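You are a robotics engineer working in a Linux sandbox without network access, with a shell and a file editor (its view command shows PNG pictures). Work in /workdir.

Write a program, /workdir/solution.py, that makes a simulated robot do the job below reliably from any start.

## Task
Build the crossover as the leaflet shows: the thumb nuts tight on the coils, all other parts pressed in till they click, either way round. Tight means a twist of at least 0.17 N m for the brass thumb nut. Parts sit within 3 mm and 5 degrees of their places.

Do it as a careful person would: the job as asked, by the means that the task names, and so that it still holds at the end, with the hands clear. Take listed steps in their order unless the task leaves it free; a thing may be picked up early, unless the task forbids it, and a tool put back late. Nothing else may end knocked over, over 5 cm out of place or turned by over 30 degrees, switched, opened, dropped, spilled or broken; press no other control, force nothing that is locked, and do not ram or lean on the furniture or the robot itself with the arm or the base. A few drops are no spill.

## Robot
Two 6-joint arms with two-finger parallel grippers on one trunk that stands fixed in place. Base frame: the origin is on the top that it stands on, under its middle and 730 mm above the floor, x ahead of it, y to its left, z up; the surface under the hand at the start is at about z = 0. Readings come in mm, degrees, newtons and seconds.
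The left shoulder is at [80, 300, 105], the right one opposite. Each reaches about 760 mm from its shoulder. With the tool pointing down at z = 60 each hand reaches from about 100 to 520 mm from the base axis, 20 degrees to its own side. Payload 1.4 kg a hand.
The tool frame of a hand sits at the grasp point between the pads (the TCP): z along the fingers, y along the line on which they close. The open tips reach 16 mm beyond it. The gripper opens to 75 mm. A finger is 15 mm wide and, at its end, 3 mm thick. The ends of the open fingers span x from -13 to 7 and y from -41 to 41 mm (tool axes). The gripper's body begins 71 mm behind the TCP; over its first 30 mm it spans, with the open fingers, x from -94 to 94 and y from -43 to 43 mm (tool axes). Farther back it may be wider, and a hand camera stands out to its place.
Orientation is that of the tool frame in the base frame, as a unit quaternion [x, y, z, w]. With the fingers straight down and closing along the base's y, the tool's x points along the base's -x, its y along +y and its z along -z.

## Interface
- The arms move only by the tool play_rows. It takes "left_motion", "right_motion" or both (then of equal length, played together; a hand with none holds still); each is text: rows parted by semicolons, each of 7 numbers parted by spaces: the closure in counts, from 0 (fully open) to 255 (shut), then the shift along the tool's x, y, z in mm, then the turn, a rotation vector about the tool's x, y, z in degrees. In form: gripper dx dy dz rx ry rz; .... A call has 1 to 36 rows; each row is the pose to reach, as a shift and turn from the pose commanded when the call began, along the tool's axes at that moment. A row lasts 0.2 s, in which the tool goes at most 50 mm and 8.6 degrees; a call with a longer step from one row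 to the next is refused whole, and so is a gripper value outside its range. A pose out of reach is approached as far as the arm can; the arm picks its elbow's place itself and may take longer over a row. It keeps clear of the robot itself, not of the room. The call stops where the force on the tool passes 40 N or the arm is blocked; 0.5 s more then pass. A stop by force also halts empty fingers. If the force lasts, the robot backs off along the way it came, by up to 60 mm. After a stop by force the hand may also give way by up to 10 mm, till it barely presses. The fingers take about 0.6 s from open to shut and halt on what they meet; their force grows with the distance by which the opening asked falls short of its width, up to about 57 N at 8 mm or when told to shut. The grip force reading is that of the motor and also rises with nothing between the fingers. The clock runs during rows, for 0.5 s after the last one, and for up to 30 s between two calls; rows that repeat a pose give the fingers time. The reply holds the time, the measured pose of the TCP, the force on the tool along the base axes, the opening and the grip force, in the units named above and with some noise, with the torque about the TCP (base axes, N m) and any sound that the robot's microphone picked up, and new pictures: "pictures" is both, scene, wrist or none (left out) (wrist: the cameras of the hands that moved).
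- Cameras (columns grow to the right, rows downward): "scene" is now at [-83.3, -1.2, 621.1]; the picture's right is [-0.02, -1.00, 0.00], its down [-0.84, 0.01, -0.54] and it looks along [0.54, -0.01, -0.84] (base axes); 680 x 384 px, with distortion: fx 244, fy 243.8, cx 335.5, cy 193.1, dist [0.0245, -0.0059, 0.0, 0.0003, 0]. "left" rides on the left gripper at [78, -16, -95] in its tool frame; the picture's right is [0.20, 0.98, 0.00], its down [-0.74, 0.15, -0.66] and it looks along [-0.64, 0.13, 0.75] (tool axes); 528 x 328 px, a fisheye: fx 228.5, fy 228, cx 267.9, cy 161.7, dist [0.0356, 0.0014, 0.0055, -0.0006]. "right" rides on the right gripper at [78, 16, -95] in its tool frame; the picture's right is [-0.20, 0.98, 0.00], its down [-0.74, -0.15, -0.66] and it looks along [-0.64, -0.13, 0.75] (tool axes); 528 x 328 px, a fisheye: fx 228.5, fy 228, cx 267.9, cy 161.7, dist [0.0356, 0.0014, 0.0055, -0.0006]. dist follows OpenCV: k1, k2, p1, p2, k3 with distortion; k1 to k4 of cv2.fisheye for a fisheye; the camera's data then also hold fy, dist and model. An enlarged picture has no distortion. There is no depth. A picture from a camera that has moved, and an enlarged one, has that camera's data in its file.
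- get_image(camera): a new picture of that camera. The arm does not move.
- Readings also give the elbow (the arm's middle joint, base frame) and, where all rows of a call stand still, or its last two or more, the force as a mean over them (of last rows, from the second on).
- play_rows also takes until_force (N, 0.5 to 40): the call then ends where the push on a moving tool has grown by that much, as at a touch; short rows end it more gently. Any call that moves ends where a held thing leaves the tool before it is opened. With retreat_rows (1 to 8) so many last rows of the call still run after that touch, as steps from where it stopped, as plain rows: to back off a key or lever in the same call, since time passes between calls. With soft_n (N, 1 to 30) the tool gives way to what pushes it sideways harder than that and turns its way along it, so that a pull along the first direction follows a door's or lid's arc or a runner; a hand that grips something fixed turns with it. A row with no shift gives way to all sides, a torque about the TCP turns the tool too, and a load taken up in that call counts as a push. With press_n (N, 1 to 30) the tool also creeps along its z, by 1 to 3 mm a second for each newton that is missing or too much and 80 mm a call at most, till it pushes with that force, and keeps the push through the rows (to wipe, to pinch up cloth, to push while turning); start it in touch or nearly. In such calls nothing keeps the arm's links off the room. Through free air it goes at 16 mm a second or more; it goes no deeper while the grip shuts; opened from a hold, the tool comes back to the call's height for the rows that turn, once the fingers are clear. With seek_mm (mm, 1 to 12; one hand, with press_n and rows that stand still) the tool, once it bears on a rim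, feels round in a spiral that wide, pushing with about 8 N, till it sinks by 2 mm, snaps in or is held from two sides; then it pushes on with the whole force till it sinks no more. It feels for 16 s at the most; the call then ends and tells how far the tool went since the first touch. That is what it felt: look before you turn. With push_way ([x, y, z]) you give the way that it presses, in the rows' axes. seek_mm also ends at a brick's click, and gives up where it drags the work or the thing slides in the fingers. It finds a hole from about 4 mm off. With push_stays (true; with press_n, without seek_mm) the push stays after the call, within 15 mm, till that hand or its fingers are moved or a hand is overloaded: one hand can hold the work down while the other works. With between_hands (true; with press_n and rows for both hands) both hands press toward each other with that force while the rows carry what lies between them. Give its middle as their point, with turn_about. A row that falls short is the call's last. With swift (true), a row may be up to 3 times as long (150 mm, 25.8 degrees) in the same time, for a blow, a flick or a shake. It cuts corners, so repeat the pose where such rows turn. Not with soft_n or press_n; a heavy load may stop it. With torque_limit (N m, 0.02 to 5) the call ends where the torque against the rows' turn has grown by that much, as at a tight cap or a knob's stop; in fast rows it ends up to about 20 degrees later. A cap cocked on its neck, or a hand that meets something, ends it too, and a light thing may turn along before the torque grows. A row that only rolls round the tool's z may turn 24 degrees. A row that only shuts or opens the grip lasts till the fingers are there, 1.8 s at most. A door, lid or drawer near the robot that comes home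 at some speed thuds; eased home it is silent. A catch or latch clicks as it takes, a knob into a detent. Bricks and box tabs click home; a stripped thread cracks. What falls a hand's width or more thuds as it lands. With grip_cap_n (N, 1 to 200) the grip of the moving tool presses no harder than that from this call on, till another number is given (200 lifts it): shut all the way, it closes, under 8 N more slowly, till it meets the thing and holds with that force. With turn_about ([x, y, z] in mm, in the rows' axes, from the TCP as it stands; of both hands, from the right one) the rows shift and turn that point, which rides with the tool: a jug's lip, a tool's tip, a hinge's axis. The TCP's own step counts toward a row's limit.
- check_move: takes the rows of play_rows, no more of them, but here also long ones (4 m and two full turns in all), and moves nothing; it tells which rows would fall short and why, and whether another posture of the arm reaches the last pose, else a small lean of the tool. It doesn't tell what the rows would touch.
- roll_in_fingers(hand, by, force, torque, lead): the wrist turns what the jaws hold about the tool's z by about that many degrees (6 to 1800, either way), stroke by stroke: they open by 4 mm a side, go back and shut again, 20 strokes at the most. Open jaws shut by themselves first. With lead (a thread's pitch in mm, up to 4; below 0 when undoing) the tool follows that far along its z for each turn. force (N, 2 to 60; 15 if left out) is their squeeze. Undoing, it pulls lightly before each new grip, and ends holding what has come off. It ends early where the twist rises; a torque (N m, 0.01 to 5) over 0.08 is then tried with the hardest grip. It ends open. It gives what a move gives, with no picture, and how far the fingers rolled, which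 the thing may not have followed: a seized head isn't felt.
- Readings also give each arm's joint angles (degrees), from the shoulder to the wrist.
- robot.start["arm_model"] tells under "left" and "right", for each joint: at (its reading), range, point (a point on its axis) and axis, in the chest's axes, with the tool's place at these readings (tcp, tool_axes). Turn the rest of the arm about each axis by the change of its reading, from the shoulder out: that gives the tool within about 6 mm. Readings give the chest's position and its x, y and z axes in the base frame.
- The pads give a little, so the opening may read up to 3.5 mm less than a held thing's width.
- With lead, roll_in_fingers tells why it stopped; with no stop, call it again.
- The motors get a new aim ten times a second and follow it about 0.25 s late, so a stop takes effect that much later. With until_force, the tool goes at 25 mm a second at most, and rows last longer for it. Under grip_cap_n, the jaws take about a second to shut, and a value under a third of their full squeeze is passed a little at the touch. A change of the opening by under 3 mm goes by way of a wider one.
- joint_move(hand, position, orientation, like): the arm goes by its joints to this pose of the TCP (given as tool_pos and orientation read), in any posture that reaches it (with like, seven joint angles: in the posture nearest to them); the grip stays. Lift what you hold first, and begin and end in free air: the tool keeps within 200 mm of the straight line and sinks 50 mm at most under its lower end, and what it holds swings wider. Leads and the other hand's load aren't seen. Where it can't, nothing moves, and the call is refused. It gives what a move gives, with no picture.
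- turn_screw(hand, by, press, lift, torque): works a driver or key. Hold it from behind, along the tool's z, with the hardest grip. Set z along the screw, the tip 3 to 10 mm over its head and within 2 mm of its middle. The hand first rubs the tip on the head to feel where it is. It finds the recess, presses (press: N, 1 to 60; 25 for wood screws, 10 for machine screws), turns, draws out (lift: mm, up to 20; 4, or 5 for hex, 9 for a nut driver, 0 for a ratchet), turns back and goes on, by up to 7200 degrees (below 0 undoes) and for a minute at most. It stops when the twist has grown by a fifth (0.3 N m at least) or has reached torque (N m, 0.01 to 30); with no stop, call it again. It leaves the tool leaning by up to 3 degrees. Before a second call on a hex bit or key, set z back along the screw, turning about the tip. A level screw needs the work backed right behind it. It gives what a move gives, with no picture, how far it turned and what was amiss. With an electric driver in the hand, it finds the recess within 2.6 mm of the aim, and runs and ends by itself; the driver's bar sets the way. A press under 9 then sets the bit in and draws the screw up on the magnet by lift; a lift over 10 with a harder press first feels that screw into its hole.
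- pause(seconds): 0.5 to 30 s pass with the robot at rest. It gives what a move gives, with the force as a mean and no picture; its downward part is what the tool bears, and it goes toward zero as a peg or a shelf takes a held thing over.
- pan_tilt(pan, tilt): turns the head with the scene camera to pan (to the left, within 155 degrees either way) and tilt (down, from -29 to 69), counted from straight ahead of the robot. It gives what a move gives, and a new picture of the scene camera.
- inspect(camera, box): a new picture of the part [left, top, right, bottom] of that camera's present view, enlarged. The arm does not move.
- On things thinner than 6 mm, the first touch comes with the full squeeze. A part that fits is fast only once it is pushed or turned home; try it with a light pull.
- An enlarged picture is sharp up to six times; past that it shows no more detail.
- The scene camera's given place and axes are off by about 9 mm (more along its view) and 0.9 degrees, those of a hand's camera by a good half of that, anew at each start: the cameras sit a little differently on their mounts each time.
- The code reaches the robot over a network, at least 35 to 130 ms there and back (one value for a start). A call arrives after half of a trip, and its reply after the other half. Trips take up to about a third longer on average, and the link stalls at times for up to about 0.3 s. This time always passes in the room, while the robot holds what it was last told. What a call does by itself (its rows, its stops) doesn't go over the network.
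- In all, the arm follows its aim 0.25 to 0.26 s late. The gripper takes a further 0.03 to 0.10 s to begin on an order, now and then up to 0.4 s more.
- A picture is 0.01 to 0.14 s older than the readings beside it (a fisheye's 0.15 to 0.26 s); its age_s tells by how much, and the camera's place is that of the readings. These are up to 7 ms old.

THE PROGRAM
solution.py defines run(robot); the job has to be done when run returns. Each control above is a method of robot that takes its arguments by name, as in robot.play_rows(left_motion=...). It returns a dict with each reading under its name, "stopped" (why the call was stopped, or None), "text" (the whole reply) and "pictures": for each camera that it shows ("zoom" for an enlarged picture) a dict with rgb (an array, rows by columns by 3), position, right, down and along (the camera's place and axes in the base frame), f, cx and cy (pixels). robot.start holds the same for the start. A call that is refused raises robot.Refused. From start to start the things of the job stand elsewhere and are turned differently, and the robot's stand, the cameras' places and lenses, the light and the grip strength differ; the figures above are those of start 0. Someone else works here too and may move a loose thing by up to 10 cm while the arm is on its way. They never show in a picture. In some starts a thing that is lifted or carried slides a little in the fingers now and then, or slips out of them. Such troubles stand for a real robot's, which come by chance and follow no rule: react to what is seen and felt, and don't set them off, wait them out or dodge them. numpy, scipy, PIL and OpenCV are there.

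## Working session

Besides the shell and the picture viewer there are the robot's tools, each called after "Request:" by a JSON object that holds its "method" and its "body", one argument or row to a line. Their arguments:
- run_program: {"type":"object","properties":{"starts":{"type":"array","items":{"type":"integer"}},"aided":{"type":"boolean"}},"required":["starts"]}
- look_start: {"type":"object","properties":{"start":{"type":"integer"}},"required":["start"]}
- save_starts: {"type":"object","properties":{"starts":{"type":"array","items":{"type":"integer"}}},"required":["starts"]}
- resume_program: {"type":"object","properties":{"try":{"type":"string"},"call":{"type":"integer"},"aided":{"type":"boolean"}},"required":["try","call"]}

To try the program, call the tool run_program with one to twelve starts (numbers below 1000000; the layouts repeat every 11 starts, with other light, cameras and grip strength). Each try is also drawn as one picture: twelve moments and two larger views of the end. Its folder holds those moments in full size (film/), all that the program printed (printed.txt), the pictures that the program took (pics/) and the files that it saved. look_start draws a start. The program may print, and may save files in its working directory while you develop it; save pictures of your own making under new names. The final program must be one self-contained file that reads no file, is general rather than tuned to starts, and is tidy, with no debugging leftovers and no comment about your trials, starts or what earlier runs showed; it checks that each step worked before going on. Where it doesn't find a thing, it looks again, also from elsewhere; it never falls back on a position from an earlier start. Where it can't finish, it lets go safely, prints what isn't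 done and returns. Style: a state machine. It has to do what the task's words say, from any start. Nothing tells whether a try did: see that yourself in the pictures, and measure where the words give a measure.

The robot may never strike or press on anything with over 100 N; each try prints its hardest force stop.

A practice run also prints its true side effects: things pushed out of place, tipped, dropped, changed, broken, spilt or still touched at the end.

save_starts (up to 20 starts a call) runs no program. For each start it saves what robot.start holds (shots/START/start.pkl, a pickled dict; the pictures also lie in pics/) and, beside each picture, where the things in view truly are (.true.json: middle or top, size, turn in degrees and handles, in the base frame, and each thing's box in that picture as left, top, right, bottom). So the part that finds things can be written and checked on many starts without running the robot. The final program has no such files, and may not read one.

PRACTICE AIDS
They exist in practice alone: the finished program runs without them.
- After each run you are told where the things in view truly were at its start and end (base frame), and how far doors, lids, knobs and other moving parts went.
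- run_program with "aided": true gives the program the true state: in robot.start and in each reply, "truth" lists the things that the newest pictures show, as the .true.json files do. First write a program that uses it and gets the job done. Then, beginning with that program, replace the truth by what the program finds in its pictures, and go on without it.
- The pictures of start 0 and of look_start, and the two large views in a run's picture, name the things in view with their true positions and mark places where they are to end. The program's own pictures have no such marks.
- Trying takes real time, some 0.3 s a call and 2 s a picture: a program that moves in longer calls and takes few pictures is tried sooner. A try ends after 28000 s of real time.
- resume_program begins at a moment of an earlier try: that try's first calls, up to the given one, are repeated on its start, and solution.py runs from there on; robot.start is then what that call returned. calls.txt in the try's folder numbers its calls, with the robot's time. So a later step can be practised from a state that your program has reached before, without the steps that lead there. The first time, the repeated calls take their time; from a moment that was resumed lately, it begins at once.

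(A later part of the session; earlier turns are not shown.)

```bash
cd /workdir && cat src/f_room.py src/g_arm.py
```

```text
# ----------------------------------------------------------------------------
# The hand's shape, and the room that there is for it.
# ----------------------------------------------------------------------------

TIP, FULL_OPENING = 16.0, 75.0
FINGER_SECTIONS = np.array([  # z, back x, front x, thickness
    (TIP, -1.4, 2.2, 0.3), (15, -4.7, 7, 2.8), (0, -19.9, 7, 5), (-11, -28.6, 7, 6.4), (-60, -67.5, 7, 23)])


def finger_solids(opening):
    """Both fingers in the tool's frame, from the tips backwards."""
    def corners(section, side):
        z, back, front, thickness = section
        inner = opening / 2 + 0.036 * (TIP - z)
        return [(x, side * y, z) for x, depth in ((back, min(thickness, 2)), (front, thickness))
                for y in (inner, inner + depth)]

    return [Hull("finger", corners(a, side) + corners(b, side))
            for a, b in zip(FINGER_SECTIONS, FINGER_SECTIONS[1:]) for side in (-1, 1)]


def lattice(low, high, spacing):
    """Points that fill a box, its corners included."""
    ticks = [np.linspace(a, b, int(np.ceil((b - a) / spacing)) + 1) for a, b in zip(low, high)]
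    return np.stack(np.meshgrid(*ticks), -1).reshape(-1, len(low))


@functools.cache
def hand_points(opening, camera):
    """Points on the hand and along its camera's line of sight, in the tool's frame."""
    camera, fingers = np.array(camera), []
    for z in (TIP, 14.5, 10, 5, -1, -7, -13, -21, -31, -44, -58):
        back, front, thickness = (np.interp(-z, -FINGER_SECTIONS[:, 0], FINGER_SECTIONS[:, i]) for i in (1, 2, 3))
        outer = opening / 2 + 0.036 * (TIP - z) + thickness
        fingers.append(lattice((back, opening / 2, z), (front, outer, z), 6.5 - 0.16 * z))
    fingers = np.vstack(fingers)
    return np.vstack([fingers, fingers * (1, -1, 1),
                      lattice((-94, -43, -71), (5, 43, -71), 15), lattice((-94, -43, -101), (5, 43, -101), 45),
                      lattice((-80, -35, -220), (-10, 35, -140), 80),
                      lattice(camera + (-12, -16, -26), camera + (22, 16, 8), 17),
                      np.linspace(camera, (0, 0, 0), 12)])


def furniture_solids():
    """What stands round the table: a workbench, a case, the robot's mast and the arms' bases."""
    return [box("wood", (600, 300), TABLE_TOP, 92, (-212, 522)), box("black", (400, 300), TABLE_TOP, 150, (335, -563)),
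            Drum("black", 55, TABLE_TOP, 600, (-362, -55)),
            *(Drum("black", 60, TABLE_TOP, 170, (-297, y)) for y in (235, -365)),
            *(box("black", (90, 200), TABLE_TOP, 0, (-297, y)) for y in (235, -365))]


class Room:
    """A height map of all that the hands must keep clear of."""

    CELL = 2.0
    LOW, HIGH = np.array([-480, -660]), np.array([420, 620])

    def __init__(self, fixed):
        self.fixed = np.full(((self.HIGH - self.LOW) / self.CELL).astype(int), TABLE_TOP, np.float32)
        for body in [*fixed, Body(furniture_solids(), np.eye(4))]:
            self._paint(self.fixed, body)
        self.furnish([])

    def _paint(self, heights, body):
        for solid in body.solids:
            cells = np.clip((apply(body.pose, solid.points)[:, :2] - self.LOW) // self.CELL, 0, np.array(heights.shape) - 1)
            cells = lattice(cells.min(0), cells.max(0), 1).round().astype(int)
            points = np.c_[self.LOW + self.CELL * (cells + 0.5), np.zeros(len(cells))]
            eye = points.mean(0) + 5e4 * Z
            rays = unit(points - eye)
            depth = cast([Body([solid], body.pose)], eye, rays)[0]
            heights[tuple(cells.T)] = np.maximum(heights[tuple(cells.T)], eye[2] + depth * rays[:, 2])

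    def furnish(self, parts):
        """Put these parts on the map in place of the earlier ones."""
        heights = self.fixed.copy()
        for part in parts:
            self._paint(heights, part)
        self.maps = [cv2.dilate(heights, cv2.getStructuringElement(cv2.MORPH_ELLIPSE, (size, size))) for size in (3, 9)]

    def clearance(self, poses, points):
        """Least height of a body's points over the map at each pose, with a narrow and a wide berth sideways."""
        to_cells = np.diag([1 / self.CELL, 1 / self.CELL, 1, 1]) @ shift(*-self.LOW)
        points = np.c_[points, np.ones(len(points))].T.astype(np.float32)
        x, y, z = (to_cells @ poses)[:, :3].swapaxes(0, 1).astype(np.float32) @ points
        cells = x.astype(np.int32) * self.fixed.shape[1] + y.astype(np.int32)
        return np.array([(z - heights.take(cells, mode="clip")).min(-1) for heights in self.maps])


# ----------------------------------------------------------------------------
# The arms. Their readings are off by degrees, so each is calibrated against the
# board, and from then on is told where to go in the board's frame.
# ----------------------------------------------------------------------------

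class Trouble(Exception):
    """A step did not work."""


class Calibration:
    """Where the tool truly is for given joint readings.

    The rows of its values are the joints' offsets, their flex under gravity,
    their play under gravity and under friction, and errors of the base and the tool.
    """

    SPREADS = np.array([[2.5] * 6, [2] * 6, [0.4] * 6, [0.15] * 6, [15, 15, 8, 0.3, 0.3, 1.5], [1, 1, 1, 0.4, 0.4, 0.4]])
    MASS_CENTRE = (-30, 0, -90)

    def __init__(self, kinematics, mount):
        self.kinematics, self.mount = kinematics, mount
        self.base, self.residual = np.eye(4), np.eye(4)
        self.values, self.usual_bend = np.zeros((6, 6)), np.zeros(6)
        self.samples = []

    def _bend(self, joints, play, values):
        load = -self.kinematics.levers(joints, self.MASS_CENTRE)[..., 2] / 300
        return values[0] + values[1] * load + values[2] * np.tanh(30 * load) + values[3] * play

    def _model(self, joints, play, values):
        bent = self.kinematics.tool(joints + self._bend(joints, play, values))
        return self.base @ motion(values[4]) @ bent @ motion(values[5])

    def tool(self, joints, play=0.0):
        return self.residual @ self._model(joints, play, self.values)

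    def joints(self, tools, play=0.0, rounds=3):
        """The readings at which the tool truly has these poses."""
        base = self.residual @ self.base @ motion(self.values[4])
        bent = self.kinematics.solve(inverse(base) @ tools @ inverse(motion(self.values[5])))
        joints = bent - self.usual_bend
        for _ in range(rounds):
            joints = bent - self._bend(joints, play, self.values)
        return joints

    def add(self, joints, play, camera):
        """Fit the values anew with one more pose of the camera."""
        self.samples.append((joints, play, camera))
        joints, play, cameras = (np.array(column) for column in zip(*self.samples))
        seen = self.mount @ inverse(cameras)

        def misfit(flat):
            values = flat.reshape(6, 6)
            errors = step_of(seen @ self._model(joints, play, values)) / np.repeat((0.6, 0.2), 3)
            return np.r_[errors.ravel(), (values / self.SPREADS).ravel()]

        fit = least_squares(misfit, self.values.ravel(), x_scale=self.SPREADS.ravel(), loss="soft_l1",
                            f_scale=2.5, max_nfev=10)
        self.values = fit.x.reshape(6, 6)
        self.usual_bend = self._bend(joints, play, self.values).mean(0)
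        log('  calib', np.abs(fit.fun[:-36].reshape(-1, 6)).max(0) * np.repeat((0.6, 0.2), 3))  #DEV


class Arm:
    """One arm with its gripper and its camera."""

    PARK = np.array([0, -50, 110, 50, 90, 0.0])
    STIFFNESS = np.array([80, 80, 80, 9, 10, 8.0])  # N m to the radian
    FRICTION = np.array([0.15, 0.25, 0.25, 0.25, 0.2, 0.2])  # degrees by which a joint trails its command
    PLAY = 0.13

    def __init__(self, robot, hand):
        start = robot.start
        self.robot, self.hand = robot, hand
        self.kinematics = Kinematics(start["arm_model"][hand],
                                     pose(np.array(start["chest axes"]).T, start["chest position"]))
        self.lens = start["pictures"][hand]
        self.command = self._measured(start)
        self.drawn_mount = inverse(self.command) @ camera_pose(self.lens)
        self.calibration = Calibration(self.kinematics, self.drawn_mount)
        self.joints = self.aim = self.kinematics.solve(self.command)
        self.play, self.sag, self.lead = np.zeros((3, 6))
        self.closure, self.parked, self.clicked = 0.0, False, False
        self._note(start)

    def _measured(self, reply):
        return pose(Rotation.from_quat(reply[f"{self.hand}_orientation"]).as_matrix(), reply[f"{self.hand}_tool_pos"])

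    def _play_at(self, joints):
        return np.clip(self.play + (joints - self.joints) / self.PLAY, -1, 1)

    def _note(self, reply):
        joints = self.kinematics.solve(self._measured(reply))
        self.play, self.joints = self._play_at(joints), joints
        self.opening = reply[f"{self.hand}_gripper_width"]
        self.moment = np.array(reply[f"{self.hand}_moment"])
        self.stopped = reply.get("stopped")
        self.clicked |= "snap" in str(reply.get("heard"))

    @property
    def tool(self):
        return self.calibration.tool(self.joints, self.play)

    @property
    def goal(self):
        """The pose that it was last sent to."""
        return self.calibration.tool(self.aim, self.play)

    @property
    def camera(self):
        return self.tool @ self.calibration.mount

    def fingers(self, tool):
        return Body(finger_solids(self.opening), tool)

    def points(self, opening):
        return hand_points(round(min(opening, FULL_OPENING)), tuple(self.calibration.mount[:3, 3].round()))

    def margin(self, tools):
        return self.kinematics.margin(self.calibration.joints(tools, rounds=0))

    def rows(self, path, reach=40.0, swing=8.0):
        """Joint angles along a path, so spaced that no row goes or turns too far."""
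        rows = []
        for start, end in zip(path, path[1:]):
            shares = np.linspace(0, 1, 17)
            tools = self.kinematics.tool(start + shares[:, None] * (end - start))
            steps = step_of(inverse(tools[:-1]) @ tools[1:])
            length = np.r_[0, np.cumsum(np.maximum(norm(steps[:, :3]) / reach, norm(steps[:, 3:]) / swing))]
            marks = np.linspace(0, length[-1], max(1, int(np.ceil(length[-1]))) + 1)[1:]
            rows += [start + share * (end - start) for share in np.interp(marks, length, shares)]
        return rows

    def send(self, rows, closures=None, **options):
        """Play rows of commanded joint angles."""
        tools = self.kinematics.tool(np.array(rows))
        closures = np.broadcast_to(self.closure if closures is None else closures, len(rows))
        self.parked = False
        for batch in np.array_split(np.arange(len(rows)), -(-len(rows) // 36)):
            table = np.c_[closures[batch], step_of(inverse(self.command) @ tools[batch])]
            text = ";".join(" ".join(f"{number:.3f}" for number in row) for row in table)
            reply = self.robot.play_rows(**{f"{self.hand}_motion": text}, **options)
            self._note(reply)
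            self.closure, self.command = closures[batch[-1]], tools[batch[-1]]
            track(self, reply)  #DEV
            if self.stopped or any("out of reach" in key for key in reply):
                self.command, self.aim = self._measured(reply), self.joints
                self.lead = -self.sag
                self.stopped = self.stopped or "out of reach"
                return

    def follow(self, path, reach=40.0, push=0.0, free=True, **options):
        """Go through these joint readings, pushing down with so many newtons at the end.

        In free air, what is left of the way is taken as the arm's sag and is made up for from then on.
        """
        path = np.array(path)
        if np.isnan(path).any():
            raise Trouble("a pose is out of reach")
        way = path[-1] - self.joints
        load = np.degrees(-push * self.kinematics.levers(path[-1], (0, 0, TIP))[:, 2] / 1000 / self.STIFFNESS)
        lead = self.FRICTION * np.clip(way / 0.08, -1, 1) + load
        leads = np.linspace(self.lead, lead, len(path) + 1)[1:] if push else lead
        rows = self.rows([self.kinematics.solve(self.command), *(path + self.sag + leads)], reach)
        self.aim, self.lead = path[-1], lead
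        self.send(rows + rows[-1:], **options)
        if self.stopped:
            raise Trouble(f"the {self.hand} arm was stopped: {self.stopped}")
        if free and not push:
            self.sag = self.sag + np.clip(self.aim - self.joints, -1.5, 1.5)

    def glide(self, tool, speed=100.0, **options):
        """Go straight to a pose, at so many mm a second."""
        start = self.goal
        count = int(norm(tool[:3, 3] - start[:3, 3]) / (0.2 * speed)) + 1
        tools = np.array([blend(start, tool, (step + 1) / count) for step in range(count)])
        play = self._play_at(self.calibration.joints(tool, self.play))
        self.follow(self.calibration.joints(tools, play), **options)

    def settle(self, tool, within, speed=100.0):
        """Go to a pose in free air and correct till the readings agree."""
        for _ in range(4):
            self.glide(tool, speed)
            if norm((self.tool - tool)[:3, 3]) < within:
                break

    def twist(self, path, limit):
        """Turn along a path of joint readings: swiftly, or slowly till the twist reaches a limit. Gives the twist."""
        rows = path + self.sag
        if limit:
            self.send([*rows, rows[-1]], torque_limit=limit)
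        else:
            self.send([*rows[2:-1:2], rows[-1], rows[-1]], swift=True)
        if not self.stopped:
            self.aim, self.lead = path[-1], np.zeros(6)
        return self.moment[2]

    def unwind(self):
        """Take the command back to where the hand is, so that it does not spring when it lets go."""
        self.follow([self.joints], free=False)

    def travel(self, joints, room, points):
        """Go by the joints, drawing the arm up and in as far as it takes to stay clear."""
        best = None
        for share in (0, 0.08, 0.16, 0.3, 0.5):
            ends = np.array([self.joints, joints])
            drawn = ends + share * (self.PARK - ends) * (0, 1, 1, 0, 0, 0)
            path = np.array([ends[0], *drawn, ends[1]] if share else ends)
            room_left = room.clearance(self.calibration.tool(np.array([ends[0], *self.rows(path, 10, 4)])), points)[1]
            spare = room_left.min() - min(20, room_left[0] - 2, room_left[-1] - 2)
            if best is None or spare > best[0] + 2:
                best = spare, path
            if spare >= 0:
                break
        log('  travel', self.hand, 'share', share, 'spare', round(best[0], 1))  #DEV
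        self.follow(best[1][1:])

    def park(self, room=None):
        """Rest high up, out of the way of the other arm and of the scene camera."""
        if self.parked:
            return
        self.calibration.residual = np.eye(4)
        if room:
            self.travel(self.PARK, room, self.points(self.opening))
        else:
            self.follow([self.PARK])
        self.command = self.kinematics.tool(self.PARK + self.sag)
        self._note(self.robot.joint_move(
            hand=self.hand, position=self.command[:3, 3].tolist(),
            orientation=Rotation.from_matrix(self.command[:3, :3]).as_quat().tolist()))
        self.parked, self.lead = True, np.zeros(6)

    @staticmethod
    def closure_for(opening):
        return float(np.clip(255 * (1 - opening / FULL_OPENING), 0, 255))

    def grip(self, opening):
        """Open or shut the fingers where they are."""
        self.send([self.kinematics.solve(self.command)], self.closure_for(opening))

    def look(self, point, radius):
        """An enlarged picture of what lies within a radius of a point."""
        local = apply(inverse(self.camera), point)
        centre = np.array([self.lens["cx"], self.lens["cy"]])
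        middle = centre + self.lens["f"] * np.radians(angle_between(local, Z)) * unit(local[:2])
        size = np.array(self.lens["rgb"].shape[1::-1])
        half = np.clip(self.lens["f"] * np.arctan(radius / norm(local)), 44, size.min() / 2)
        middle = np.clip(middle, half, size - half)
        reply = self.robot.inspect(camera=self.hand, box=[int(edge) for edge in (*(middle - half), *(middle + half))])
        return View(reply["pictures"]["zoom"], self.camera)
```

```bash
cd /workdir && cat src/h_planner.py src/i_head.py devtail.py cfg.py build.py
```

```text
# ----------------------------------------------------------------------------
# Planning grasps. A part that no single grasp takes from where it lies to its
# place is put down on the mat on the way, turned as needed, for a new grasp.
# ----------------------------------------------------------------------------

@dataclass
class Move:
    """One carry: who grasps the part how, and the pose that it is taken to."""
    arm: Arm
    tool: np.ndarray
    width: float
    opening: float
    target: np.ndarray
    final: bool
    cost: float


class Planner:
    PITCH_STEP = 7.5
    PITCHES = np.arange(-180, 180, PITCH_STEP)
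    DEPTHS = np.array([4.5, 3, 1.5, 0, -2])  # of the fingertips beyond the part's middle
    DEPTH_COSTS = np.array([0, 0.1, 0.25, 0.5, 1.5])
    TIPPING_COSTS = {0: 0.0, 1: 0.8, -1: 0.8, 2: 2.5, -2: 2.5}  # for letting go so many pitch steps off level
    REGRASP_COST = 5.0
    WIDE, NARROW = 15.0, 6.0  # what the fingers open beyond a part's width to take it and to leave it
    SQUEEZES = [(WIDE, 2.0, 0.0), (9.0, 1.0, 3.0), (6.0, -1.5, 12.0)]  # spare opening, least clearance, cost
    LIFT = 50.0
    SPOTS = [(x, y) for x, ys in ((-126, (-55, 20, -130, 100, -210)), (-40, (230, -230)), (60, (230, -230)),
                                  (126, (-55, 40, -150)), (-100, (300, -300))) for y in ys]

    def __init__(self, arms, room):
        self.arms, self.room = arms, room

    @classmethod
    @functools.cache
    def grasps(cls, kind):
        """The widths across which a part can be held, and tool poses in its frame by width, pitch and depth."""
        middle = shift(z=kind.handle)
        frames = [(kind.size[1], middle), (kind.size[0], middle @ spin(z=90)), (kind.size[2], spin(x=90))]
        widths, frames = zip(*frames[::1 + kind.round])
        return widths, np.array([[[frame @ spin(y=180 + pitch) @ shift(z=depth - TIP) for depth in cls.DEPTHS]
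                                  for pitch in cls.PITCHES] for frame in frames])

    def rate(self, arm, tools, opening, lift, exact=False, least=2.0):
        """The cost of having the hand at each of these poses and lifting it from there; infinite where it can't.

        Exact work asks for an upright hand and a steep view.
        """
        costs = np.full(tools.shape[:-2], np.inf)
        sight = -tools[..., 2, :3] @ arm.calibration.mount[:3, 2]
        chosen = (tools[..., 2, 2] < -0.6) & (sight > (0.42 if exact else 0.12))
        if not chosen.any():
            return costs
        tools = tools[chosen]
        margin = np.minimum(arm.margin(tools), arm.margin(shift(z=lift) @ tools))
        wrists = (tools @ (-40, 0, -140, 1))[:, :2]
        for other in self.arms:
            if other is not arm:
                margin[norm(wrists - other.calibration.tool(other.PARK)[:2, 3]) < 205] = -1
        tight, roomy = np.full((2, len(tools)), -np.inf)
        reachable = margin > 4
        tight[reachable], roomy[reachable] = self.room.clearance(tools[reachable], arm.points(opening))
        tilt, slant, lean = np.degrees([np.arccos(np.minimum(-tools[:, 2, 2], 1)), np.arccos(np.minimum(sight[chosen], 1)),
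                                        np.arcsin(np.clip(tools[:, 2, 1], -1, 1))])
        cost = ((tilt / (19 if exact else 32)) ** 2 + (np.maximum(slant - 48, 0) / 16) ** 2 + (lean / 20) ** 2
                + (np.maximum(14 - margin, 0) / 10) ** 2 + np.clip(4 - tight, 0, 2) / 3 + np.clip(3 - roomy, 0, 9) / 6)
        costs[chosen] = np.where(tight >= least, cost, np.inf)
        return costs

    def options(self, kind, matrix, spare, lift, exact=False, least=2.0, stay=0.0):
        """For a part at a pose, the best tool pose and its cost by arm, closing axis, pitch and depth.

        stay weighs how far the arm would have to go from where it is.
        """
        widths, grasps = self.grasps(kind)
        tools = matrix @ kind.symmetries[:, None, None, None] @ grasps
        costs = np.array([np.stack([self.rate(arm, tools[:, axis], width + spare, lift, exact, least)
                                    for axis, width in enumerate(widths)], 1) for arm in self.arms])
        if stay:
            for arm, cost in zip(self.arms, costs):
                finite = np.isfinite(cost)
                way = np.abs(arm.calibration.joints(tools[finite], rounds=0) - arm.joints).max(-1)
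                cost[finite] += stay * np.minimum(np.nan_to_num(way, nan=180) / 30, 1 + 0.5 * arm.parked)
        best = costs.argmin(1)
        return tools[(best, *np.indices(best.shape)[1:])], costs.min(1)

    def rests(self, kind, others):
        """Poses on free spots of the mat in which a part can be put down."""
        spots = [spot for spot in self.SPOTS
                 if all(norm(other.position[:2] - spot) > kind.bound + other.kind.bound + 12 for other in others)]
        return [shift(*spot, MAT_TOP + kind.below(rest)) @ rest for spot in spots[:9] for rest in kind.rests(30)]

    def plan(self, part, places, others, stay, failures=()):
        """The next move that takes a part towards one of these places, and that place."""
        kind = part.kind
        tools, takings = map(np.array, zip(*(self.options(kind, part.pose, spare, self.LIFT, least=least, stay=stay)
                                             for spare, least, _ in self.SQUEEZES)))
        takings += np.reshape(self.SQUEEZES, (-1, 1, 1, 1, 1, 3))[..., 2]
        for failed in failures:
            takings += 3 * (np.abs(tools - failed)[..., :3, :3].max((-1, -2)) < 0.3)
        holding = self.DEPTH_COSTS + 1.2 * np.arange(takings.shape[2])[:, None, None]
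        taking = takings.min(0) + holding
        goals = np.array([self.options(kind, place.pose, self.NARROW, place.hover, True)[1] for place in places])
        finishing = goals.min(0)
        onward, rests = finishing, []
        if (taking + finishing).min() > self.REGRASP_COST:
            rests = self.rests(kind, others)
            level = np.array([self.options(kind, rest, self.WIDE, self.LIFT)[1] for rest in rests])
            leaving = np.array([np.roll(level, -steps, axis=3) + cost for steps, cost in self.TIPPING_COSTS.items()])
            for _ in range(3):
                ahead = (level + holding + onward).reshape(len(rests), -1).min(1)
                detours = leaving + self.REGRASP_COST + ahead[:, None, None, None, None]
                onward = np.minimum(finishing, detours.min((0, 1)))
        total = taking + onward
        grasp = np.unravel_index(total.argmin(), total.shape)
        if not np.isfinite(total[grasp]):
            return None, None
        arm, axis, pitch, depth = grasp
        place = places[goals[(slice(None), *grasp)].argmin()]
        squeeze, width = takings[(slice(None), *grasp)].argmin(), self.grasps(kind)[0][axis]
        move = Move(self.arms[arm], tools[(squeeze, *grasp)], width, width + self.SQUEEZES[squeeze][0],
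                    place.pose, True, total[grasp])
        if onward[grasp] < finishing[grasp]:
            tipping, rest = np.unravel_index(detours[(..., *grasp)].argmin(), detours.shape[:2])
            pitch = (pitch + list(self.TIPPING_COSTS)[tipping]) % len(self.PITCHES)
            tool = self.options(kind, rests[rest], self.WIDE, self.LIFT)[0][arm, axis, pitch, depth]
            target = tool @ inverse(move.tool) @ part.pose
            move.target, move.final = shift(z=MAT_TOP + kind.below(target) - target[2, 3]) @ target, False
        return move, place

    def stroke(self, place, opening):
        """The arm and the tool poses for the longest clockwise stroke round a nut's axis."""
        turns = np.array([spin(z=-angle) for angle in np.arange(0, 720, self.PITCH_STEP)])
        best, found = -np.inf, (None, None)
        for arm, pitch in itertools.product(self.arms, np.flatnonzero(np.abs(self.PITCHES) < 25)):
            tools = place.pose @ turns @ self.grasps(place.kind)[1][0, pitch, 0]
            costs = self.rate(arm, tools, opening, place.hover, True)
            runs, count = ndimage.label(np.isfinite(costs))
            for run in (np.flatnonzero(runs == number + 1) for number in range(count)):
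                merit = len(run) - 3 * costs[run].mean() - 2 * arm.parked
                if 8 < len(run) <= len(turns) / 2 and merit > best:
                    best, found = merit, (arm, tools[run])
        return found


# ----------------------------------------------------------------------------
# The scene camera, which finds the board and gives the overview of the table.
# ----------------------------------------------------------------------------

class Head:
    GAZES = [(0, 48), (14, 52), (-14, 52)]

    def __init__(self, robot):
        self.robot = robot
        self.base = None  # the robot's base in the board's frame

    def overview(self, gaze):
        """A sharp picture of the whole table, with the camera placed by the board and the mat."""
        pan, tilt = self.GAZES[gaze % len(self.GAZES)]
        picture = self.robot.pan_tilt(pan=pan, tilt=tilt)["pictures"]["scene"]
        base = self._green_patch(View(picture, camera_pose(picture))) if self.base is None else self.base
        self.wide = View(picture, base @ camera_pose(picture))
        corners = self.wide.project(lattice((-245, -435, TABLE_TOP), (255, 395, 22), 1000))
        low, high = corners.min(0), corners.max(0)
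        size = ((high - low)[1] / 2 + 4) * self.wide.size / self.wide.size[1]
        tiles = [self._enlarged((low + high) / 2 + (size - 4) * (column, row), size)
                 for row in (-0.5, 0.5) for column in (-1, 0, 1)]
        view = View(mosaic(tiles), self.wide.pose)
        table = [Body(TABLE, np.eye(4))]
        guess = search_pose(view, [spin(z=angle) for angle in (-3, 0, 3)], BOARD, [Body(MAT, np.eye(4))], 66, 3, 14)
        fit = fit_pose(view, Body(BOARD + MAT, guess), table, information(20, 1.5), (3, 3, 2, 1), 9)
        log('  overview', round(fit.support, 2), step_of(fit.pose))  #DEV
        if fit.support < 0.55:
            raise Trouble("the board does not show in the scene picture")
        view.pose = inverse(fit.pose) @ view.pose
        if self.base is None:
            ray = View(picture, camera_pose(picture)).rays(self.wide.project(fit.pose[:3, 3]))
            middle = picture["position"] + ray * (-TABLE_TOP - picture["position"][2]) / ray[2]
            self.base = inverse(shift(*middle) @ spin(z=turn_vector(inverse(base) @ fit.pose)[2]))
        self.wide.pose = view.pose
        return view

    def _enlarged(self, middle, size):
        middle = np.clip(middle, size / 2, self.wide.size - size / 2)
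        box = [int(edge) for edge in (*(middle - size / 2), *(middle + size / 2))]
        return self.robot.inspect(camera="scene", box=box)["pictures"]["zoom"]

    @staticmethod
    def _green_patch(view):
        """The base's pose as judged from the largest patch of the board's green."""
        colours = view.colours.reshape(-1, 3)
        green = colour_costs(colours).argmin(1)
        green = np.isin(green, [MATERIALS.index(name) for name in ("board", "trace", "green")]).reshape(view.size[::-1])
        rays = view.rays(pixel_grid((0, 0), view.size, 1))
        patches, count = ndimage.label(ndimage.binary_closing(green & (rays[..., 2] < -0.4)))
        if not count:
            raise Trouble("the board does not show in the scene picture")
        rays = rays[patches == np.bincount(patches[patches > 0]).argmax()]
        points = view.eye + rays * (-TABLE_TOP - view.eye[2]) / rays[:, 2:]
        middle, sides, angle = cv2.minAreaRect(points[:, :2].astype(np.float32))
        return inverse(shift(*middle, -TABLE_TOP) @ spin(z=wrap(angle + 90 * (sides[0] > sides[1]), 180)))

    def leaflet(self):
        """The leaflet, which stands behind the mat."""
        picture = self._enlarged(self.wide.project((283, -25, 107)), self.wide.f * self.wide.size / self.wide.size[0])
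        view, ground = View(picture, self.wide.pose), [Body(GROUND, np.eye(4))]
        guesses = [shift(205, y, TABLE_TOP) @ spin(z=angle) for y in (-45, 45) for angle in (-4, 0, 4)]
        guess = search_pose(view, guesses, LEAFLET, ground, 50, 2)
        guess = view.slide(guess, 0, TABLE_TOP)
        fit = fit_pose(view, Body(LEAFLET, guess), ground, information((30, 30, 0.1), (0.05, 0.05, 5)), (3, 3, 2, 1))
        log('  leaflet', round(fit.support, 2), step_of(fit.pose))  #DEV
        return Body(LEAFLET, fit.pose)


# ---- development only ----
import os, pickle, time, traceback
np.set_printoptions(precision=2, suppress=True, linewidth=220)
_f=open('log.txt','w'); _T=[]; _S=dict(n=0,t=0.0,t0=time.time(),calls=0,truth={})
START=int(os.getcwd().split('start')[-1]) if 'start' in os.getcwd() else -1
def log(*a): print(*a,file=_f,flush=True)
def clock(job): return f"t={_S['t']:.0f} real={time.time()-_S['t0']:.0f} call={_S['calls']}"
def track(arm,reply):
    _T.append(dict(hand=arm.hand,t=reply['time_s'],cmd=arm.kinematics.solve(arm.command),q=arm.joints,aim=arm.aim,sag=arm.sag,lead=arm.lead,force=reply[arm.hand+'_ft_force'],moment=arm.moment,w=arm.opening,state=_S.get('state'),call=_S['calls'],tool=arm.tool,goal=arm.goal))
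    odd={k:v for k,v in reply.items() if (k in('stopped','heard') and v) or 'reach' in k or 'short' in k}
    if odd: log('    !',odd)
    if VERBOSE: log('     mv',arm.hand,'err',(arm.tool-arm.goal)[:3,3],'dq',arm.joints-arm.aim,'F',reply[arm.hand+'_ft_force'],'w',arm.opening)
def keep(tag,view,body,others,ok):
    _S['n']+=1; im=np.ascontiguousarray(view.rgb[:,:,::-1]).copy()
    pickle.dump(dict(tag=tag,call=_S['calls'],f=view.f,middle=view.middle,pose=view.pose,body=body and body.pose,ok=ok,others=[(getattr(getattr(o,'kind',None),'name',len(o.solids)),o.pose) for o in others],**_S['info']()),open(f"k{_S['n']:03d}.pkl",'wb'))
    cv2.imwrite(f"k{_S['n']:03d}_raw.png",im)
    log('     pic',_S['n'],tag)
def seated(job):
    if SEATED:
        _S['seated']=True; h=job.held; r=job.arm.calibration.residual
        try: job.sight_place()
        except Trouble as e: log(e)
        log('  SEATED',job.part.kind.name,step_of(inverse(job.move.target)@job.arm.tool@job.held),'world',(job.arm.tool@job.held-job.move.target)[:3,3]); job.held=h; job.arm.calibration.residual=r; _S['seated']=False
class Spy:
    def __init__(s,robot): s._r=robot; s.start=robot.start; s.Refused=robot.Refused
    def __getattr__(s,name):
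        def call(**k):
            r=getattr(s._r,name)(**k); _S['calls']+=1; _S['t']=r.get('time_s',_S['t'])
            if r.get('truth'): _S['truth']=r['truth']
            return r
        return call
def run(robot):
    job=Job(Spy(robot))
    _S['info']=lambda: dict(kind=job.part and job.part.kind.name,held=job.held,arms=[(a.hand,a.calibration.mount,a.opening,a.parked) for a in job.arms],target=job.move and job.move.target,seated=_S.get('seated'),truth=_S['truth'],parts=[(p.kind.name,p.pose) for p in job.others()])
    try:
        setup(job); job.run()
    except Exception:
        log(traceback.format_exc()); raise
    finally:
        log('END',clock(job)); pickle.dump(_T,open('track.pkl','wb')); pickle.dump([(a.hand,a.calibration.samples,a.calibration.values,a.calibration.base,a.calibration.mount) for a in job.arms],open('calib.pkl','wb'))
VERBOSE=False; SEATED=False
def setup(job): pass
def only(job,names):
    """work on these places alone, but know all parts"""
    keepers=[p for i,p in enumerate(PLACES) if i in names]; fa=Finder.find_all
    Job.todo=property(lambda s:[p for p in keepers if p not in s.fitted])
    Finder.find_all=lambda s,kinds: fa(s,[p.kind for p in PLACES if p not in job.fitted])
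VERBOSE=True; SEATED=True
def setup(job): only(job,{0:[2,5],3:[6,8],5:[10,11],9:[0,14]}[START%11])
import glob, sys, re
s=''.join(open(f).read() for f in sorted(glob.glob('/workdir/src/*.py')))
if len(sys.argv)>1 and sys.argv[1]=='final':
    s=''.join(l for l in s.splitlines(True) if not l.rstrip().endswith('#DEV'))
else:
    s+=open('/workdir/devtail.py').read()+(open(sys.argv[1]).read() if len(sys.argv)>1 else '')
compile(s,'solution.py','exec'); open('/workdir/solution.py','w').write(s); print(len(s.splitlines()),'lines')
```

```bash
cd /workdir && cat src/j_job.py
```

```text
# ----------------------------------------------------------------------------
# The job. Each state does one step, checks it and returns the next state.
# ----------------------------------------------------------------------------

def raised(tool, height):
    """The tool drawn back upwards within the plane of its fingers."""
    return shift(*(height * unit(Z - tool[2, 1] * tool[:3, 1]))) @ tool


class Job:
    MOST_FAILURES = 8
    NUT_PITCH, NUT_TURNS, NUT_TORQUE, NUT_OPENING = 1.0, 6.0, 0.33, 42.0

    def __init__(self, robot):
        self.robot = robot
        self.head = Head(robot)
        self.arms = [Arm(robot, hand) for hand in HANDS]
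        self.fixed = [Body(BOARD, np.eye(4)), Body(GROUND, np.eye(4))]
        self.room = self.planner = None
        self.loose, self.fitted = [], {}
        self.part = self.place = self.move = self.held = None
        self.failures, self.failed_grasps, self.searches, self.looks, self.tries = 0, [], 0, 0, 0
        self.regrasps = 0

    def run(self):
        state = self.survey
        while state:
            log(f'[{state.__name__}]', clock(self))  #DEV
            try:
                state = state()
            except (Trouble, self.robot.Refused) as trouble:
                print(f"{state.__name__}: {trouble}")
                log('TROUBLE', trouble)  #DEV
                self.failures += 1
                state = self.recover if self.failures < self.MOST_FAILURES else self.stop

    @property
    def todo(self):
        return [place for place in PLACES if place not in self.fitted]

    @property
    def arm(self):
        return self.move.arm

    def others(self):
        """All parts but the one at hand."""
        return [part for part in (*self.loose, *self.fitted.values()) if part is not self.part]

    def give_way(self, arm):
        for other in self.arms:
            if other is not arm:
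                other.park(self.room)

    def travel(self, arm, tool, opening, load=np.zeros((0, 3))):
        self.give_way(arm)
        arm.calibration.residual = np.eye(4)
        arm.travel(arm.calibration.joints(tool), self.room, np.vstack([arm.points(opening), load]))

    def surroundings(self, arm, view):
        """What a hand's camera may see besides the board: the ground, the parts and the fingers."""
        tool = view.pose @ inverse(arm.calibration.mount)
        carried = [] if self.held is None else [Body(self.part.solids, tool @ self.held)]
        return [*self.fixed[1:], *self.others(), arm.fingers(tool), *carried]

    def register(self, arm, view, point, prior, stages):
        """Correct the pose of a hand's camera by the board's edges."""
        for steps in stages:
            fit = fit_pose(view, self.fixed[0], self.surroundings(arm, view), information(*prior, about=point), steps, 6)
            view.pose = inverse(fit.pose) @ view.pose
        log('  register', round(fit.support, 2), round(fit.evidence), difference(view.pose, arm.camera, point))  #DEV
        return fit.support > 0.55 and fit.evidence > 100

    def sight_board(self, arm, point, radius=62):
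        """Take a picture of the board round a point and take out what is left of the arm's error there."""
        view = arm.look(point, radius)
        guess = search_pose(view, [np.eye(4)], BOARD, self.surroundings(arm, view), 4.5 * view.scale(point), 2.5)
        view.pose = inverse(guess) @ view.pose
        seen = self.register(arm, view, point, (2.5, 0.35), ((2.5, 1.5), (1.0,)))
        keep('board', view, self.fixed[0], self.surroundings(arm, view), seen)  #DEV
        if not seen:
            raise Trouble("the board does not show in the hand's picture")
        arm.calibration.residual = view.pose @ inverse(arm.camera) @ arm.calibration.residual
        return view

    def sight_held(self, view, expected, prior):
        """Fit the held part in a hand's picture."""
        arm, kind = self.arm, self.part.kind
        tool = view.pose @ inverse(arm.calibration.mount)
        others = near(view, [*self.fixed, *self.others(), arm.fingers(tool)], expected[:3, 3], 2 * kind.bound)
        scale = view.scale(expected[:3, 3])
        steps = np.maximum(scale * np.array([0.7, 0.45, 0.25, 0.15]), 0.8)
        fit = fit_pose(view, Body(kind.solids, expected), others, prior, steps, 0.7 * scale)
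        log('  held', round(fit.support, 2), step_of(inverse(tool @ self.held) @ fit.pose))  #DEV
        keep('held', view, Body(kind.solids, fit.pose), others, fit.support > 0.5)  #DEV
        if fit.support > 0.4:
            self.held = inverse(tool) @ fit.pose
        return fit.support > 0.4

    def check_grip(self, arm, width):
        if not -4 < arm.opening - width < 2:
            raise Trouble(f"the fingers are {arm.opening:.0f} mm apart on a part {width:.0f} mm wide")

    # -- Finding things ------------------------------------------------------

    def survey(self):
        """Find the loose parts with the scene camera."""
        self.part = None
        self.give_way(None)
        view = self.head.overview(self.searches + self.failures * (self.room is None))
        if self.room is None:
            self.fixed.append(self.head.leaflet())
            self.room = Room(self.fixed)
            self.planner = Planner(self.arms, self.room)
        finder = Finder(view, [*self.fixed, *self.fitted.values()], np.zeros(3), 0.1)
        self.loose = finder.find_all([place.kind for place in self.todo])
        log('  found', len(self.loose), 'of', len(self.todo), [(p.kind.name, p.position.round().tolist()) for p in self.loose])  #DEV
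        self.room.furnish(self.others())
        return self.calibrate

    def viewpoints(self, arm, targets, distance):
        """Poses in free air from which a hand's camera is aimed at one of these points."""
        aim = inverse(shift(z=distance)) @ inverse(arm.calibration.mount)
        tools = np.array([shift(*target) @ spin(z=heading) @ spin(y=180 + pitch) @ spin(x=lean)
                          @ pose(arm.calibration.mount[:3, :3]) @ aim
                          for target in targets for heading in range(0, 360, 20)
                          for pitch in (-10, 12, 34) for lean in (-20, 0, 20)])
        costs = self.planner.rate(arm, tools, FULL_OPENING, 10, least=36)
        return tools[np.isfinite(costs) & (arm.margin(tools) > 12)]

    def calibrate(self):
        """Calibrate each arm from a few widely different views of the board."""
        for arm in self.arms:
            calibration = arm.calibration
            if len(calibration.samples) >= 7:
                continue
            calibration.base = self.head.base
            side = np.sign((calibration.base @ np.r_[arm.kinematics.base, 1])[1])
            tools = self.viewpoints(arm, [(x, side * y, 0) for x in (-30, 20) for y in (-40, 30, 95)], 235)
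            joints = calibration.joints(tools) * (2.5, 1.5, 1.5, 1.5, 1.5, 0.7)
            chosen = [norm(joints - joints.mean(0)).argmin()]
            for _ in range(10):
                chosen.append(norm(joints[:, None] - joints[chosen]).min(1).argmax())
            chosen[1:7] = sorted(chosen[1:7], key=lambda index: joints[index, 5])
            mounts = []
            for tool in tools[chosen]:
                if len(calibration.samples) < 7:
                    self.travel(arm, tool, FULL_OPENING)
                    self.calibration_view(arm, mounts)
            log('  values', arm.hand, step_of(calibration.mount), '\n', calibration.values)  #DEV
            if len(calibration.samples) < 6 or len(mounts) < 3:
                raise Trouble(f"the {arm.hand} hand's camera does not show the board")
        return self.choose

    def calibration_view(self, arm, mounts):
        calibration = arm.calibration
        view = arm.look(apply(arm.camera, (0, -12, 235)), 160)
        reach = 45 if calibration.samples else 84
        guesses = [nudge(np.eye(4), np.r_[0, 0, 0, angle * view.pose[:3, 2]], view.eye) for angle in (-4, 0, 4)]
        view.pose = inverse(search_pose(view, guesses, BOARD, self.surroundings(arm, view), reach, 3)) @ view.pose
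        seen = self.register(arm, view, np.zeros(3), (20, 3), ((3, 3, 2), (1.3, 0.8)))
        keep('calib', view, self.fixed[0], self.surroundings(arm, view), seen)  #DEV
        if not seen:
            return
        fingers, scenery = arm.fingers(view.pose @ inverse(calibration.mount)), [*self.fixed, *self.others()]
        guess = search_pose(view, [fingers.pose], fingers.solids, scenery, 36, 2, 5)
        fit = fit_pose(view, Body(fingers.solids, guess), scenery, information(6, 0.3), (2, 1.3, 0.8), 4,
                       view.pose @ inverse(arm.drawn_mount))
        log('  fingers', round(fit.support, 2), step_of(inverse(view.pose) @ fit.pose))  #DEV
        if fit.support > 0.5:
            mounts.append(step_of(inverse(view.pose) @ fit.pose))
            calibration.mount = inverse(motion(np.median(mounts, axis=0)))
        calibration.add(arm.joints, arm.play, view.pose)

    def search(self):
        """Look for a missing part from elsewhere: with the head turned, then with the hands' cameras."""
        self.searches += 1
        kind = self.todo[0].kind
        if self.searches > 4:
            print(f"The {kind.name} is nowhere in reach.")
            return self.stop
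        if self.searches != 3:
            return self.survey
        self.part = None
        for arm, side in zip(self.arms, (1, -1)):
            for x, y in ((-160, 60), (-130, 300), (20, 320), (170, 280), (140, 80), (0, 60)):
                target = np.array([x, side * y, MAT_TOP])
                tools = self.viewpoints(arm, [target], 270)
                if len(tools):
                    self.travel(arm, tools[self.planner.rate(arm, tools, FULL_OPENING, 10).argmin()], FULL_OPENING)
                    part = self.sight_part(arm, kind, target, 170)
                    if part:
                        self.loose.append(part)
                        return self.choose
        return self.survey

    def sight_part(self, arm, kind, point, radius):
        """The part of this kind that a hand's camera shows near a point, if any."""
        view = arm.look(point, radius)
        finder = Finder(view, [self.fixed[0], *self.surroundings(arm, view)], point, 1.5)
        spots = finder.spots(kind)
        spots = spots[norm((spots - point)[:, :2]) < radius]
        found = finder.find(kind, 1, spots[:3])
        keep('look', view, found[0] if found else None, finder.known[:-1], bool(found))  #DEV
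        return found[0] if found else None

    # -- Picking up ----------------------------------------------------------

    def plan(self, part, stay):
        self.part = part
        self.room.furnish(self.others())
        places = [place for place in self.todo if place.kind is part.kind]
        move, place = self.planner.plan(part, places, self.others(), stay, self.failed_grasps)
        log('  plan', part.kind.name, step_of(part.pose), move and (move.arm.hand, move.width, move.opening, step_of(move.tool @ spin(y=180)), 'cost', round(move.cost, 1), move.final, step_of(move.target)))  #DEV
        return move, place

    def choose(self):
        """Of the parts that come next in the leaflet, take the one that is easiest."""
        if not self.todo:
            return self.verify
        plans = [(*self.plan(part, 0.4), part) for part in self.loose if part.kind is self.todo[0].kind]
        plans = [plan for plan in plans if plan[0]]
        if not plans:
            return self.search
        self.move, self.place, self.part = min(plans, key=lambda plan: plan[0].cost)
        self.looks = 0
        return self.look

    def look(self):
        """Go above the part, find it from close by and plan again."""
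        arm, part = self.arm, self.part
        self.room.furnish([part, *self.others()])
        arm.closure = arm.closure_for(self.move.opening)
        above = raised(self.move.tool, Planner.LIFT)
        self.travel(arm, above, self.move.opening)
        seen = (self.sight_part(arm, part.kind, part.position, part.kind.bound + 26)
                or self.sight_part(arm, part.kind, part.position, 130))
        if not seen:
            raise Trouble(f"the {part.kind.name} is not where it was")
        log('  seen', round(seen.support, 2), round(seen.colour, 2), seen.position - part.position, 'tilt', round(part.kind.tilt(seen.pose), 1))  #DEV
        moved = norm(seen.position - part.position)
        part.pose = part.kind.twin(seen.pose, part.pose)
        self.looks += 1
        move, place = self.plan(part, 1.5 * self.looks)
        if move is None or self.looks > 5:
            raise Trouble(f"there is no grasp for the {part.kind.name}")
        self.move, self.place = move, place
        change = difference(raised(move.tool, Planner.LIFT), above, above[:3, 3])
        return self.grasp if move.arm is arm and moved < 15 and norm(change[3:]) < 32 else self.look

    def grasp(self):
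        """Take the part, and see how it lies in the fingers before it leaves the ground."""
        arm, move, part = self.arm, self.move, self.part
        self.failed_grasps.append(move.tool)
        arm.closure = arm.closure_for(move.opening)
        if norm(turn_vector(inverse(arm.goal) @ move.tool)) > 6:
            arm.glide(raised(move.tool, Planner.LIFT))
        arm.settle(raised(move.tool, part.kind.bound + 4), 1.5)
        arm.settle(move.tool, 0.8, 60)
        planned, before = inverse(move.tool) @ part.pose, part.position
        arm.grip(0)
        self.check_grip(arm, move.width)
        self.held = planned.copy()
        self.held[[0, 2], 3] = apply(inverse(arm.tool), before)[[0, 2]]
        view = arm.look(before, part.kind.bound + 9)
        if not self.sight_held(view, arm.tool @ self.held, information((1.5, 0.7, 1.0), (0.7, 2.5, 0.7), arm.tool[:3, :3])):
            raise Trouble(f"the {part.kind.name} does not lie in the fingers as it should")
        self.loose.remove(part)
        arm.glide(raised(arm.goal, Planner.LIFT))
        self.check_grip(arm, move.width)
        return self.carry if move.final else self.set_down

    def load(self):
        """Points on the held part in the tool's frame."""
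        return apply(self.held, self.part.kind.points)

    def set_down(self):
        """Leave the part on the mat for a new grasp."""
        arm, move, part = self.arm, self.move, self.part
        tool = move.target @ inverse(self.held)
        self.travel(arm, shift(z=Planner.LIFT - 10) @ tool, move.width, self.load())
        self.check_grip(arm, move.width)
        arm.settle(shift(z=5) @ tool, 1.5)
        arm.glide(shift(z=-0.5) @ tool, 25, free=False)
        arm.grip(move.width + Planner.WIDE)
        self.held = None
        part.pose = part.kind.levelled(move.target, MAT_TOP)
        self.loose.append(part)
        arm.glide(raised(tool, Planner.LIFT))
        self.failed_grasps.pop()
        self.regrasps += 1
        if self.regrasps > 5:
            raise Trouble(f"the {part.kind.name} does not come to lie as it should")
        return self.choose

    # -- Fitting -------------------------------------------------------------

    def height(self):
        """How far the held part is above its place."""
        return (self.arm.tool @ self.held)[2, 3] - self.place.pose[2, 3]

    def seat(self, height=0.0):
        """The tool's pose that has the held part so far above its place."""
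        return shift(z=height) @ self.move.target @ inverse(self.held)

    def carry(self):
        """Bring the part above its place, turned the way that leaves the hand most room."""
        arm, move, place = self.arm, self.move, self.place
        targets = place.pose @ place.kind.symmetries
        tools = targets @ inverse(self.held)
        costs = self.planner.rate(arm, tools, move.width + Planner.NARROW, place.hover, True, least=-1.0)
        log('  carry', costs.min())  #DEV
        if not np.isfinite(costs.min()):
            raise Trouble(f"the {place.kind.name} can't be fitted the way it lies in the fingers")
        costs += np.nan_to_num(np.abs(arm.calibration.joints(tools) - arm.joints).max(-1)) / 150
        move.target = targets[costs.argmin()]
        self.travel(arm, self.seat(place.hover), move.width, self.load())
        self.check_grip(arm, move.width)
        self.tries = 0
        return self.align

    def sight_place(self, height=None):
        """See the board and the held part in one picture; the part's height may be known from a touch."""
        arm = self.arm
        view = self.sight_board(arm, (arm.tool @ self.held)[:3, 3] - 6 * Z)
        expected = arm.tool @ self.held
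        prior = information((0.6, 0.6, 1.2), 2.0) + information((1e3, 0.3, 1e3), (0.4, 1e3, 0.4), arm.tool[:3, :3])
        if height is not None:
            expected = view.slide(expected, 0, self.place.pose[2, 3] + height)
            prior = information((1.5, 1.5, 0.3), 2.0)
        if not self.sight_held(view, expected, prior):
            raise Trouble(f"the {self.part.kind.name} has slipped in the fingers")
        self.move.target = self.part.kind.twin(self.place.pose, self.move.target)

    def offset(self):
        """How far the held part's foot is off its place sideways."""
        foot = (0, 0, -np.sign(self.move.target[2, 2]) * self.part.kind.size[2] / 2)
        return norm((apply(self.arm.tool @ self.held, foot) - apply(self.move.target, foot))[:2])

    def align(self):
        """Hold the part just above its stud or socket and correct till a picture shows it in line."""
        gap = self.place.depth + 3
        for _ in range(6):
            self.sight_place()
            log('  offset', round(self.offset(), 2), 'height', round(self.height(), 1))  #DEV
            if self.offset() < 0.5 and abs(self.height() - gap) < 2:
                break
            self.arm.settle(self.seat(gap), 0.4, 40)
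        return self.insert

    def insert(self):
        """Lower the part; if it stays on the rim, see where it is and try again."""
        arm, place = self.arm, self.place
        arm.clicked = False
        arm.glide(self.seat(place.depth - 5), 15, push=1.0)
        log('  entered', round(self.height() - place.depth, 1), 'offset', round(self.offset(), 2), arm.clicked)  #DEV
        if self.height() < place.depth - 2.2:
            return self.press if place.fixing == "click" else self.lower
        self.tries += 1
        if self.tries > 5:
            raise Trouble(f"the {place.kind.name} does not go in")
        self.sight_place(place.depth)
        log('  blocked, offset', round(self.offset(), 2))  #DEV
        arm.glide(shift(z=3) @ arm.tool, 25, free=False)
        arm.settle(self.seat(place.depth + 3), 0.4, 40)
        return self.align

    def lower(self):
        """Slide a coil down its stud, or a nut down to the start of its thread."""
        rest = self.NUT_TURNS * self.NUT_PITCH * (self.place.fixing == "thread")
        self.arm.glide(self.seat(rest), 40, push=1.5)
        log('  lowered', round(self.height() - rest, 1), 'offset', round(self.offset(), 2))  #DEV
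        if self.height() > rest + 2.5:
            raise Trouble(f"the {self.part.kind.name} sticks on its stud")
        return self.release

    def press(self):
        """Press the part home till it clicks."""
        arm = self.arm
        for force in (14, 20, 26, 31):
            if not arm.clicked:
                arm.glide(self.seat(), 25, push=force)
                log('  pressed', force, round(self.height(), 1), 'offset', round(self.offset(), 2), arm.clicked)  #DEV
        arm.glide(self.seat(), 25, push=1.0)
        log('  eased', round(self.height(), 1), 'offset', round(self.offset(), 2))  #DEV
        if not arm.clicked:
            raise Trouble(f"the {self.part.kind.name} does not click")
        return self.release

    def release(self):
        arm, place = self.arm, self.place
        seated(self)  #DEV
        arm.grip(self.move.width + Planner.NARROW)
        self.held = None
        arm.glide(shift(z=place.kind.size[2] / 2 + 14) @ arm.tool, 80)
        self.fitted[place] = Part(place.kind, place.pose)
        self.part = None
        self.room.furnish(self.others())
        return self.tighten if place.fixing == "thread" else self.done

    def tighten(self):
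        """Run the nut down stroke by stroke, the last turns slowly, till the twist shows it tight."""
        place = self.place
        self.part = self.fitted[place]
        self.room.furnish(self.others())
        arm, tools = self.planner.stroke(place, self.NUT_OPENING)
        if arm is None:
            raise Trouble("no hand can turn the thumb nut")
        sweep, turns = (len(tools) - 1) * Planner.PITCH_STEP / 360, 0.0

        def stroke(turned):
            return arm.calibration.joints(shift(z=self.NUT_PITCH * max(self.NUT_TURNS - turned, 0)) @ tools)

        arm.closure = arm.closure_for(self.NUT_OPENING)
        self.travel(arm, shift(z=place.hover) @ tools[0], self.NUT_OPENING)
        self.sight_board(arm, place.pose[:3, 3])
        arm.settle(shift(z=self.NUT_TURNS * self.NUT_PITCH) @ tools[0], 0.8, 60)
        while turns < self.NUT_TURNS + 4:
            arm.grip(0)
            self.check_grip(arm, place.kind.size[0])
            free = turns + sweep < self.NUT_TURNS - 0.6
            start = arm.tool
            twist = arm.twist(stroke(turns + 1.5), None if free else self.NUT_TORQUE)
            turns += -turn_vector(arm.tool @ inverse(start))[2] % 360 / 360
            log('  stroke', free, round(turns, 2), 'twist', round(twist, 2), arm.stopped, 'at', (arm.tool @ inverse(tools[0]) @ place.pose)[:3, 3] - place.pose[:3, 3], arm.opening)  #DEV
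            if twist > self.NUT_TORQUE - 0.05:
                break
            arm.grip(self.NUT_OPENING)
            arm.twist(stroke(turns)[::-1], None)
        else:
            raise Trouble("the thumb nut does not get tight")
        arm.unwind()
        arm.grip(self.NUT_OPENING)
        arm.glide(shift(z=place.hover) @ arm.tool, 80)
        return self.done

    def done(self):
        print(f"Fitted: {self.place.kind.name}")
        self.failures = self.searches = self.regrasps = 0
        self.failed_grasps = []
        return self.choose

    # -- Ending --------------------------------------------------------------

    def recover(self):
        return self.stop

    def verify(self):
        return self.stop

    def stop(self):
        for arm in self.arms:
            if not arm.parked:
                arm.grip(FULL_OPENING if arm.opening > 60 else arm.opening + 8)
                arm.glide(shift(z=40) @ arm.tool)
                arm.park(self.room)
        for place in self.todo:
            print(f"Not done: {place.kind.name}")


def run(robot):
    Job(robot).run()
```

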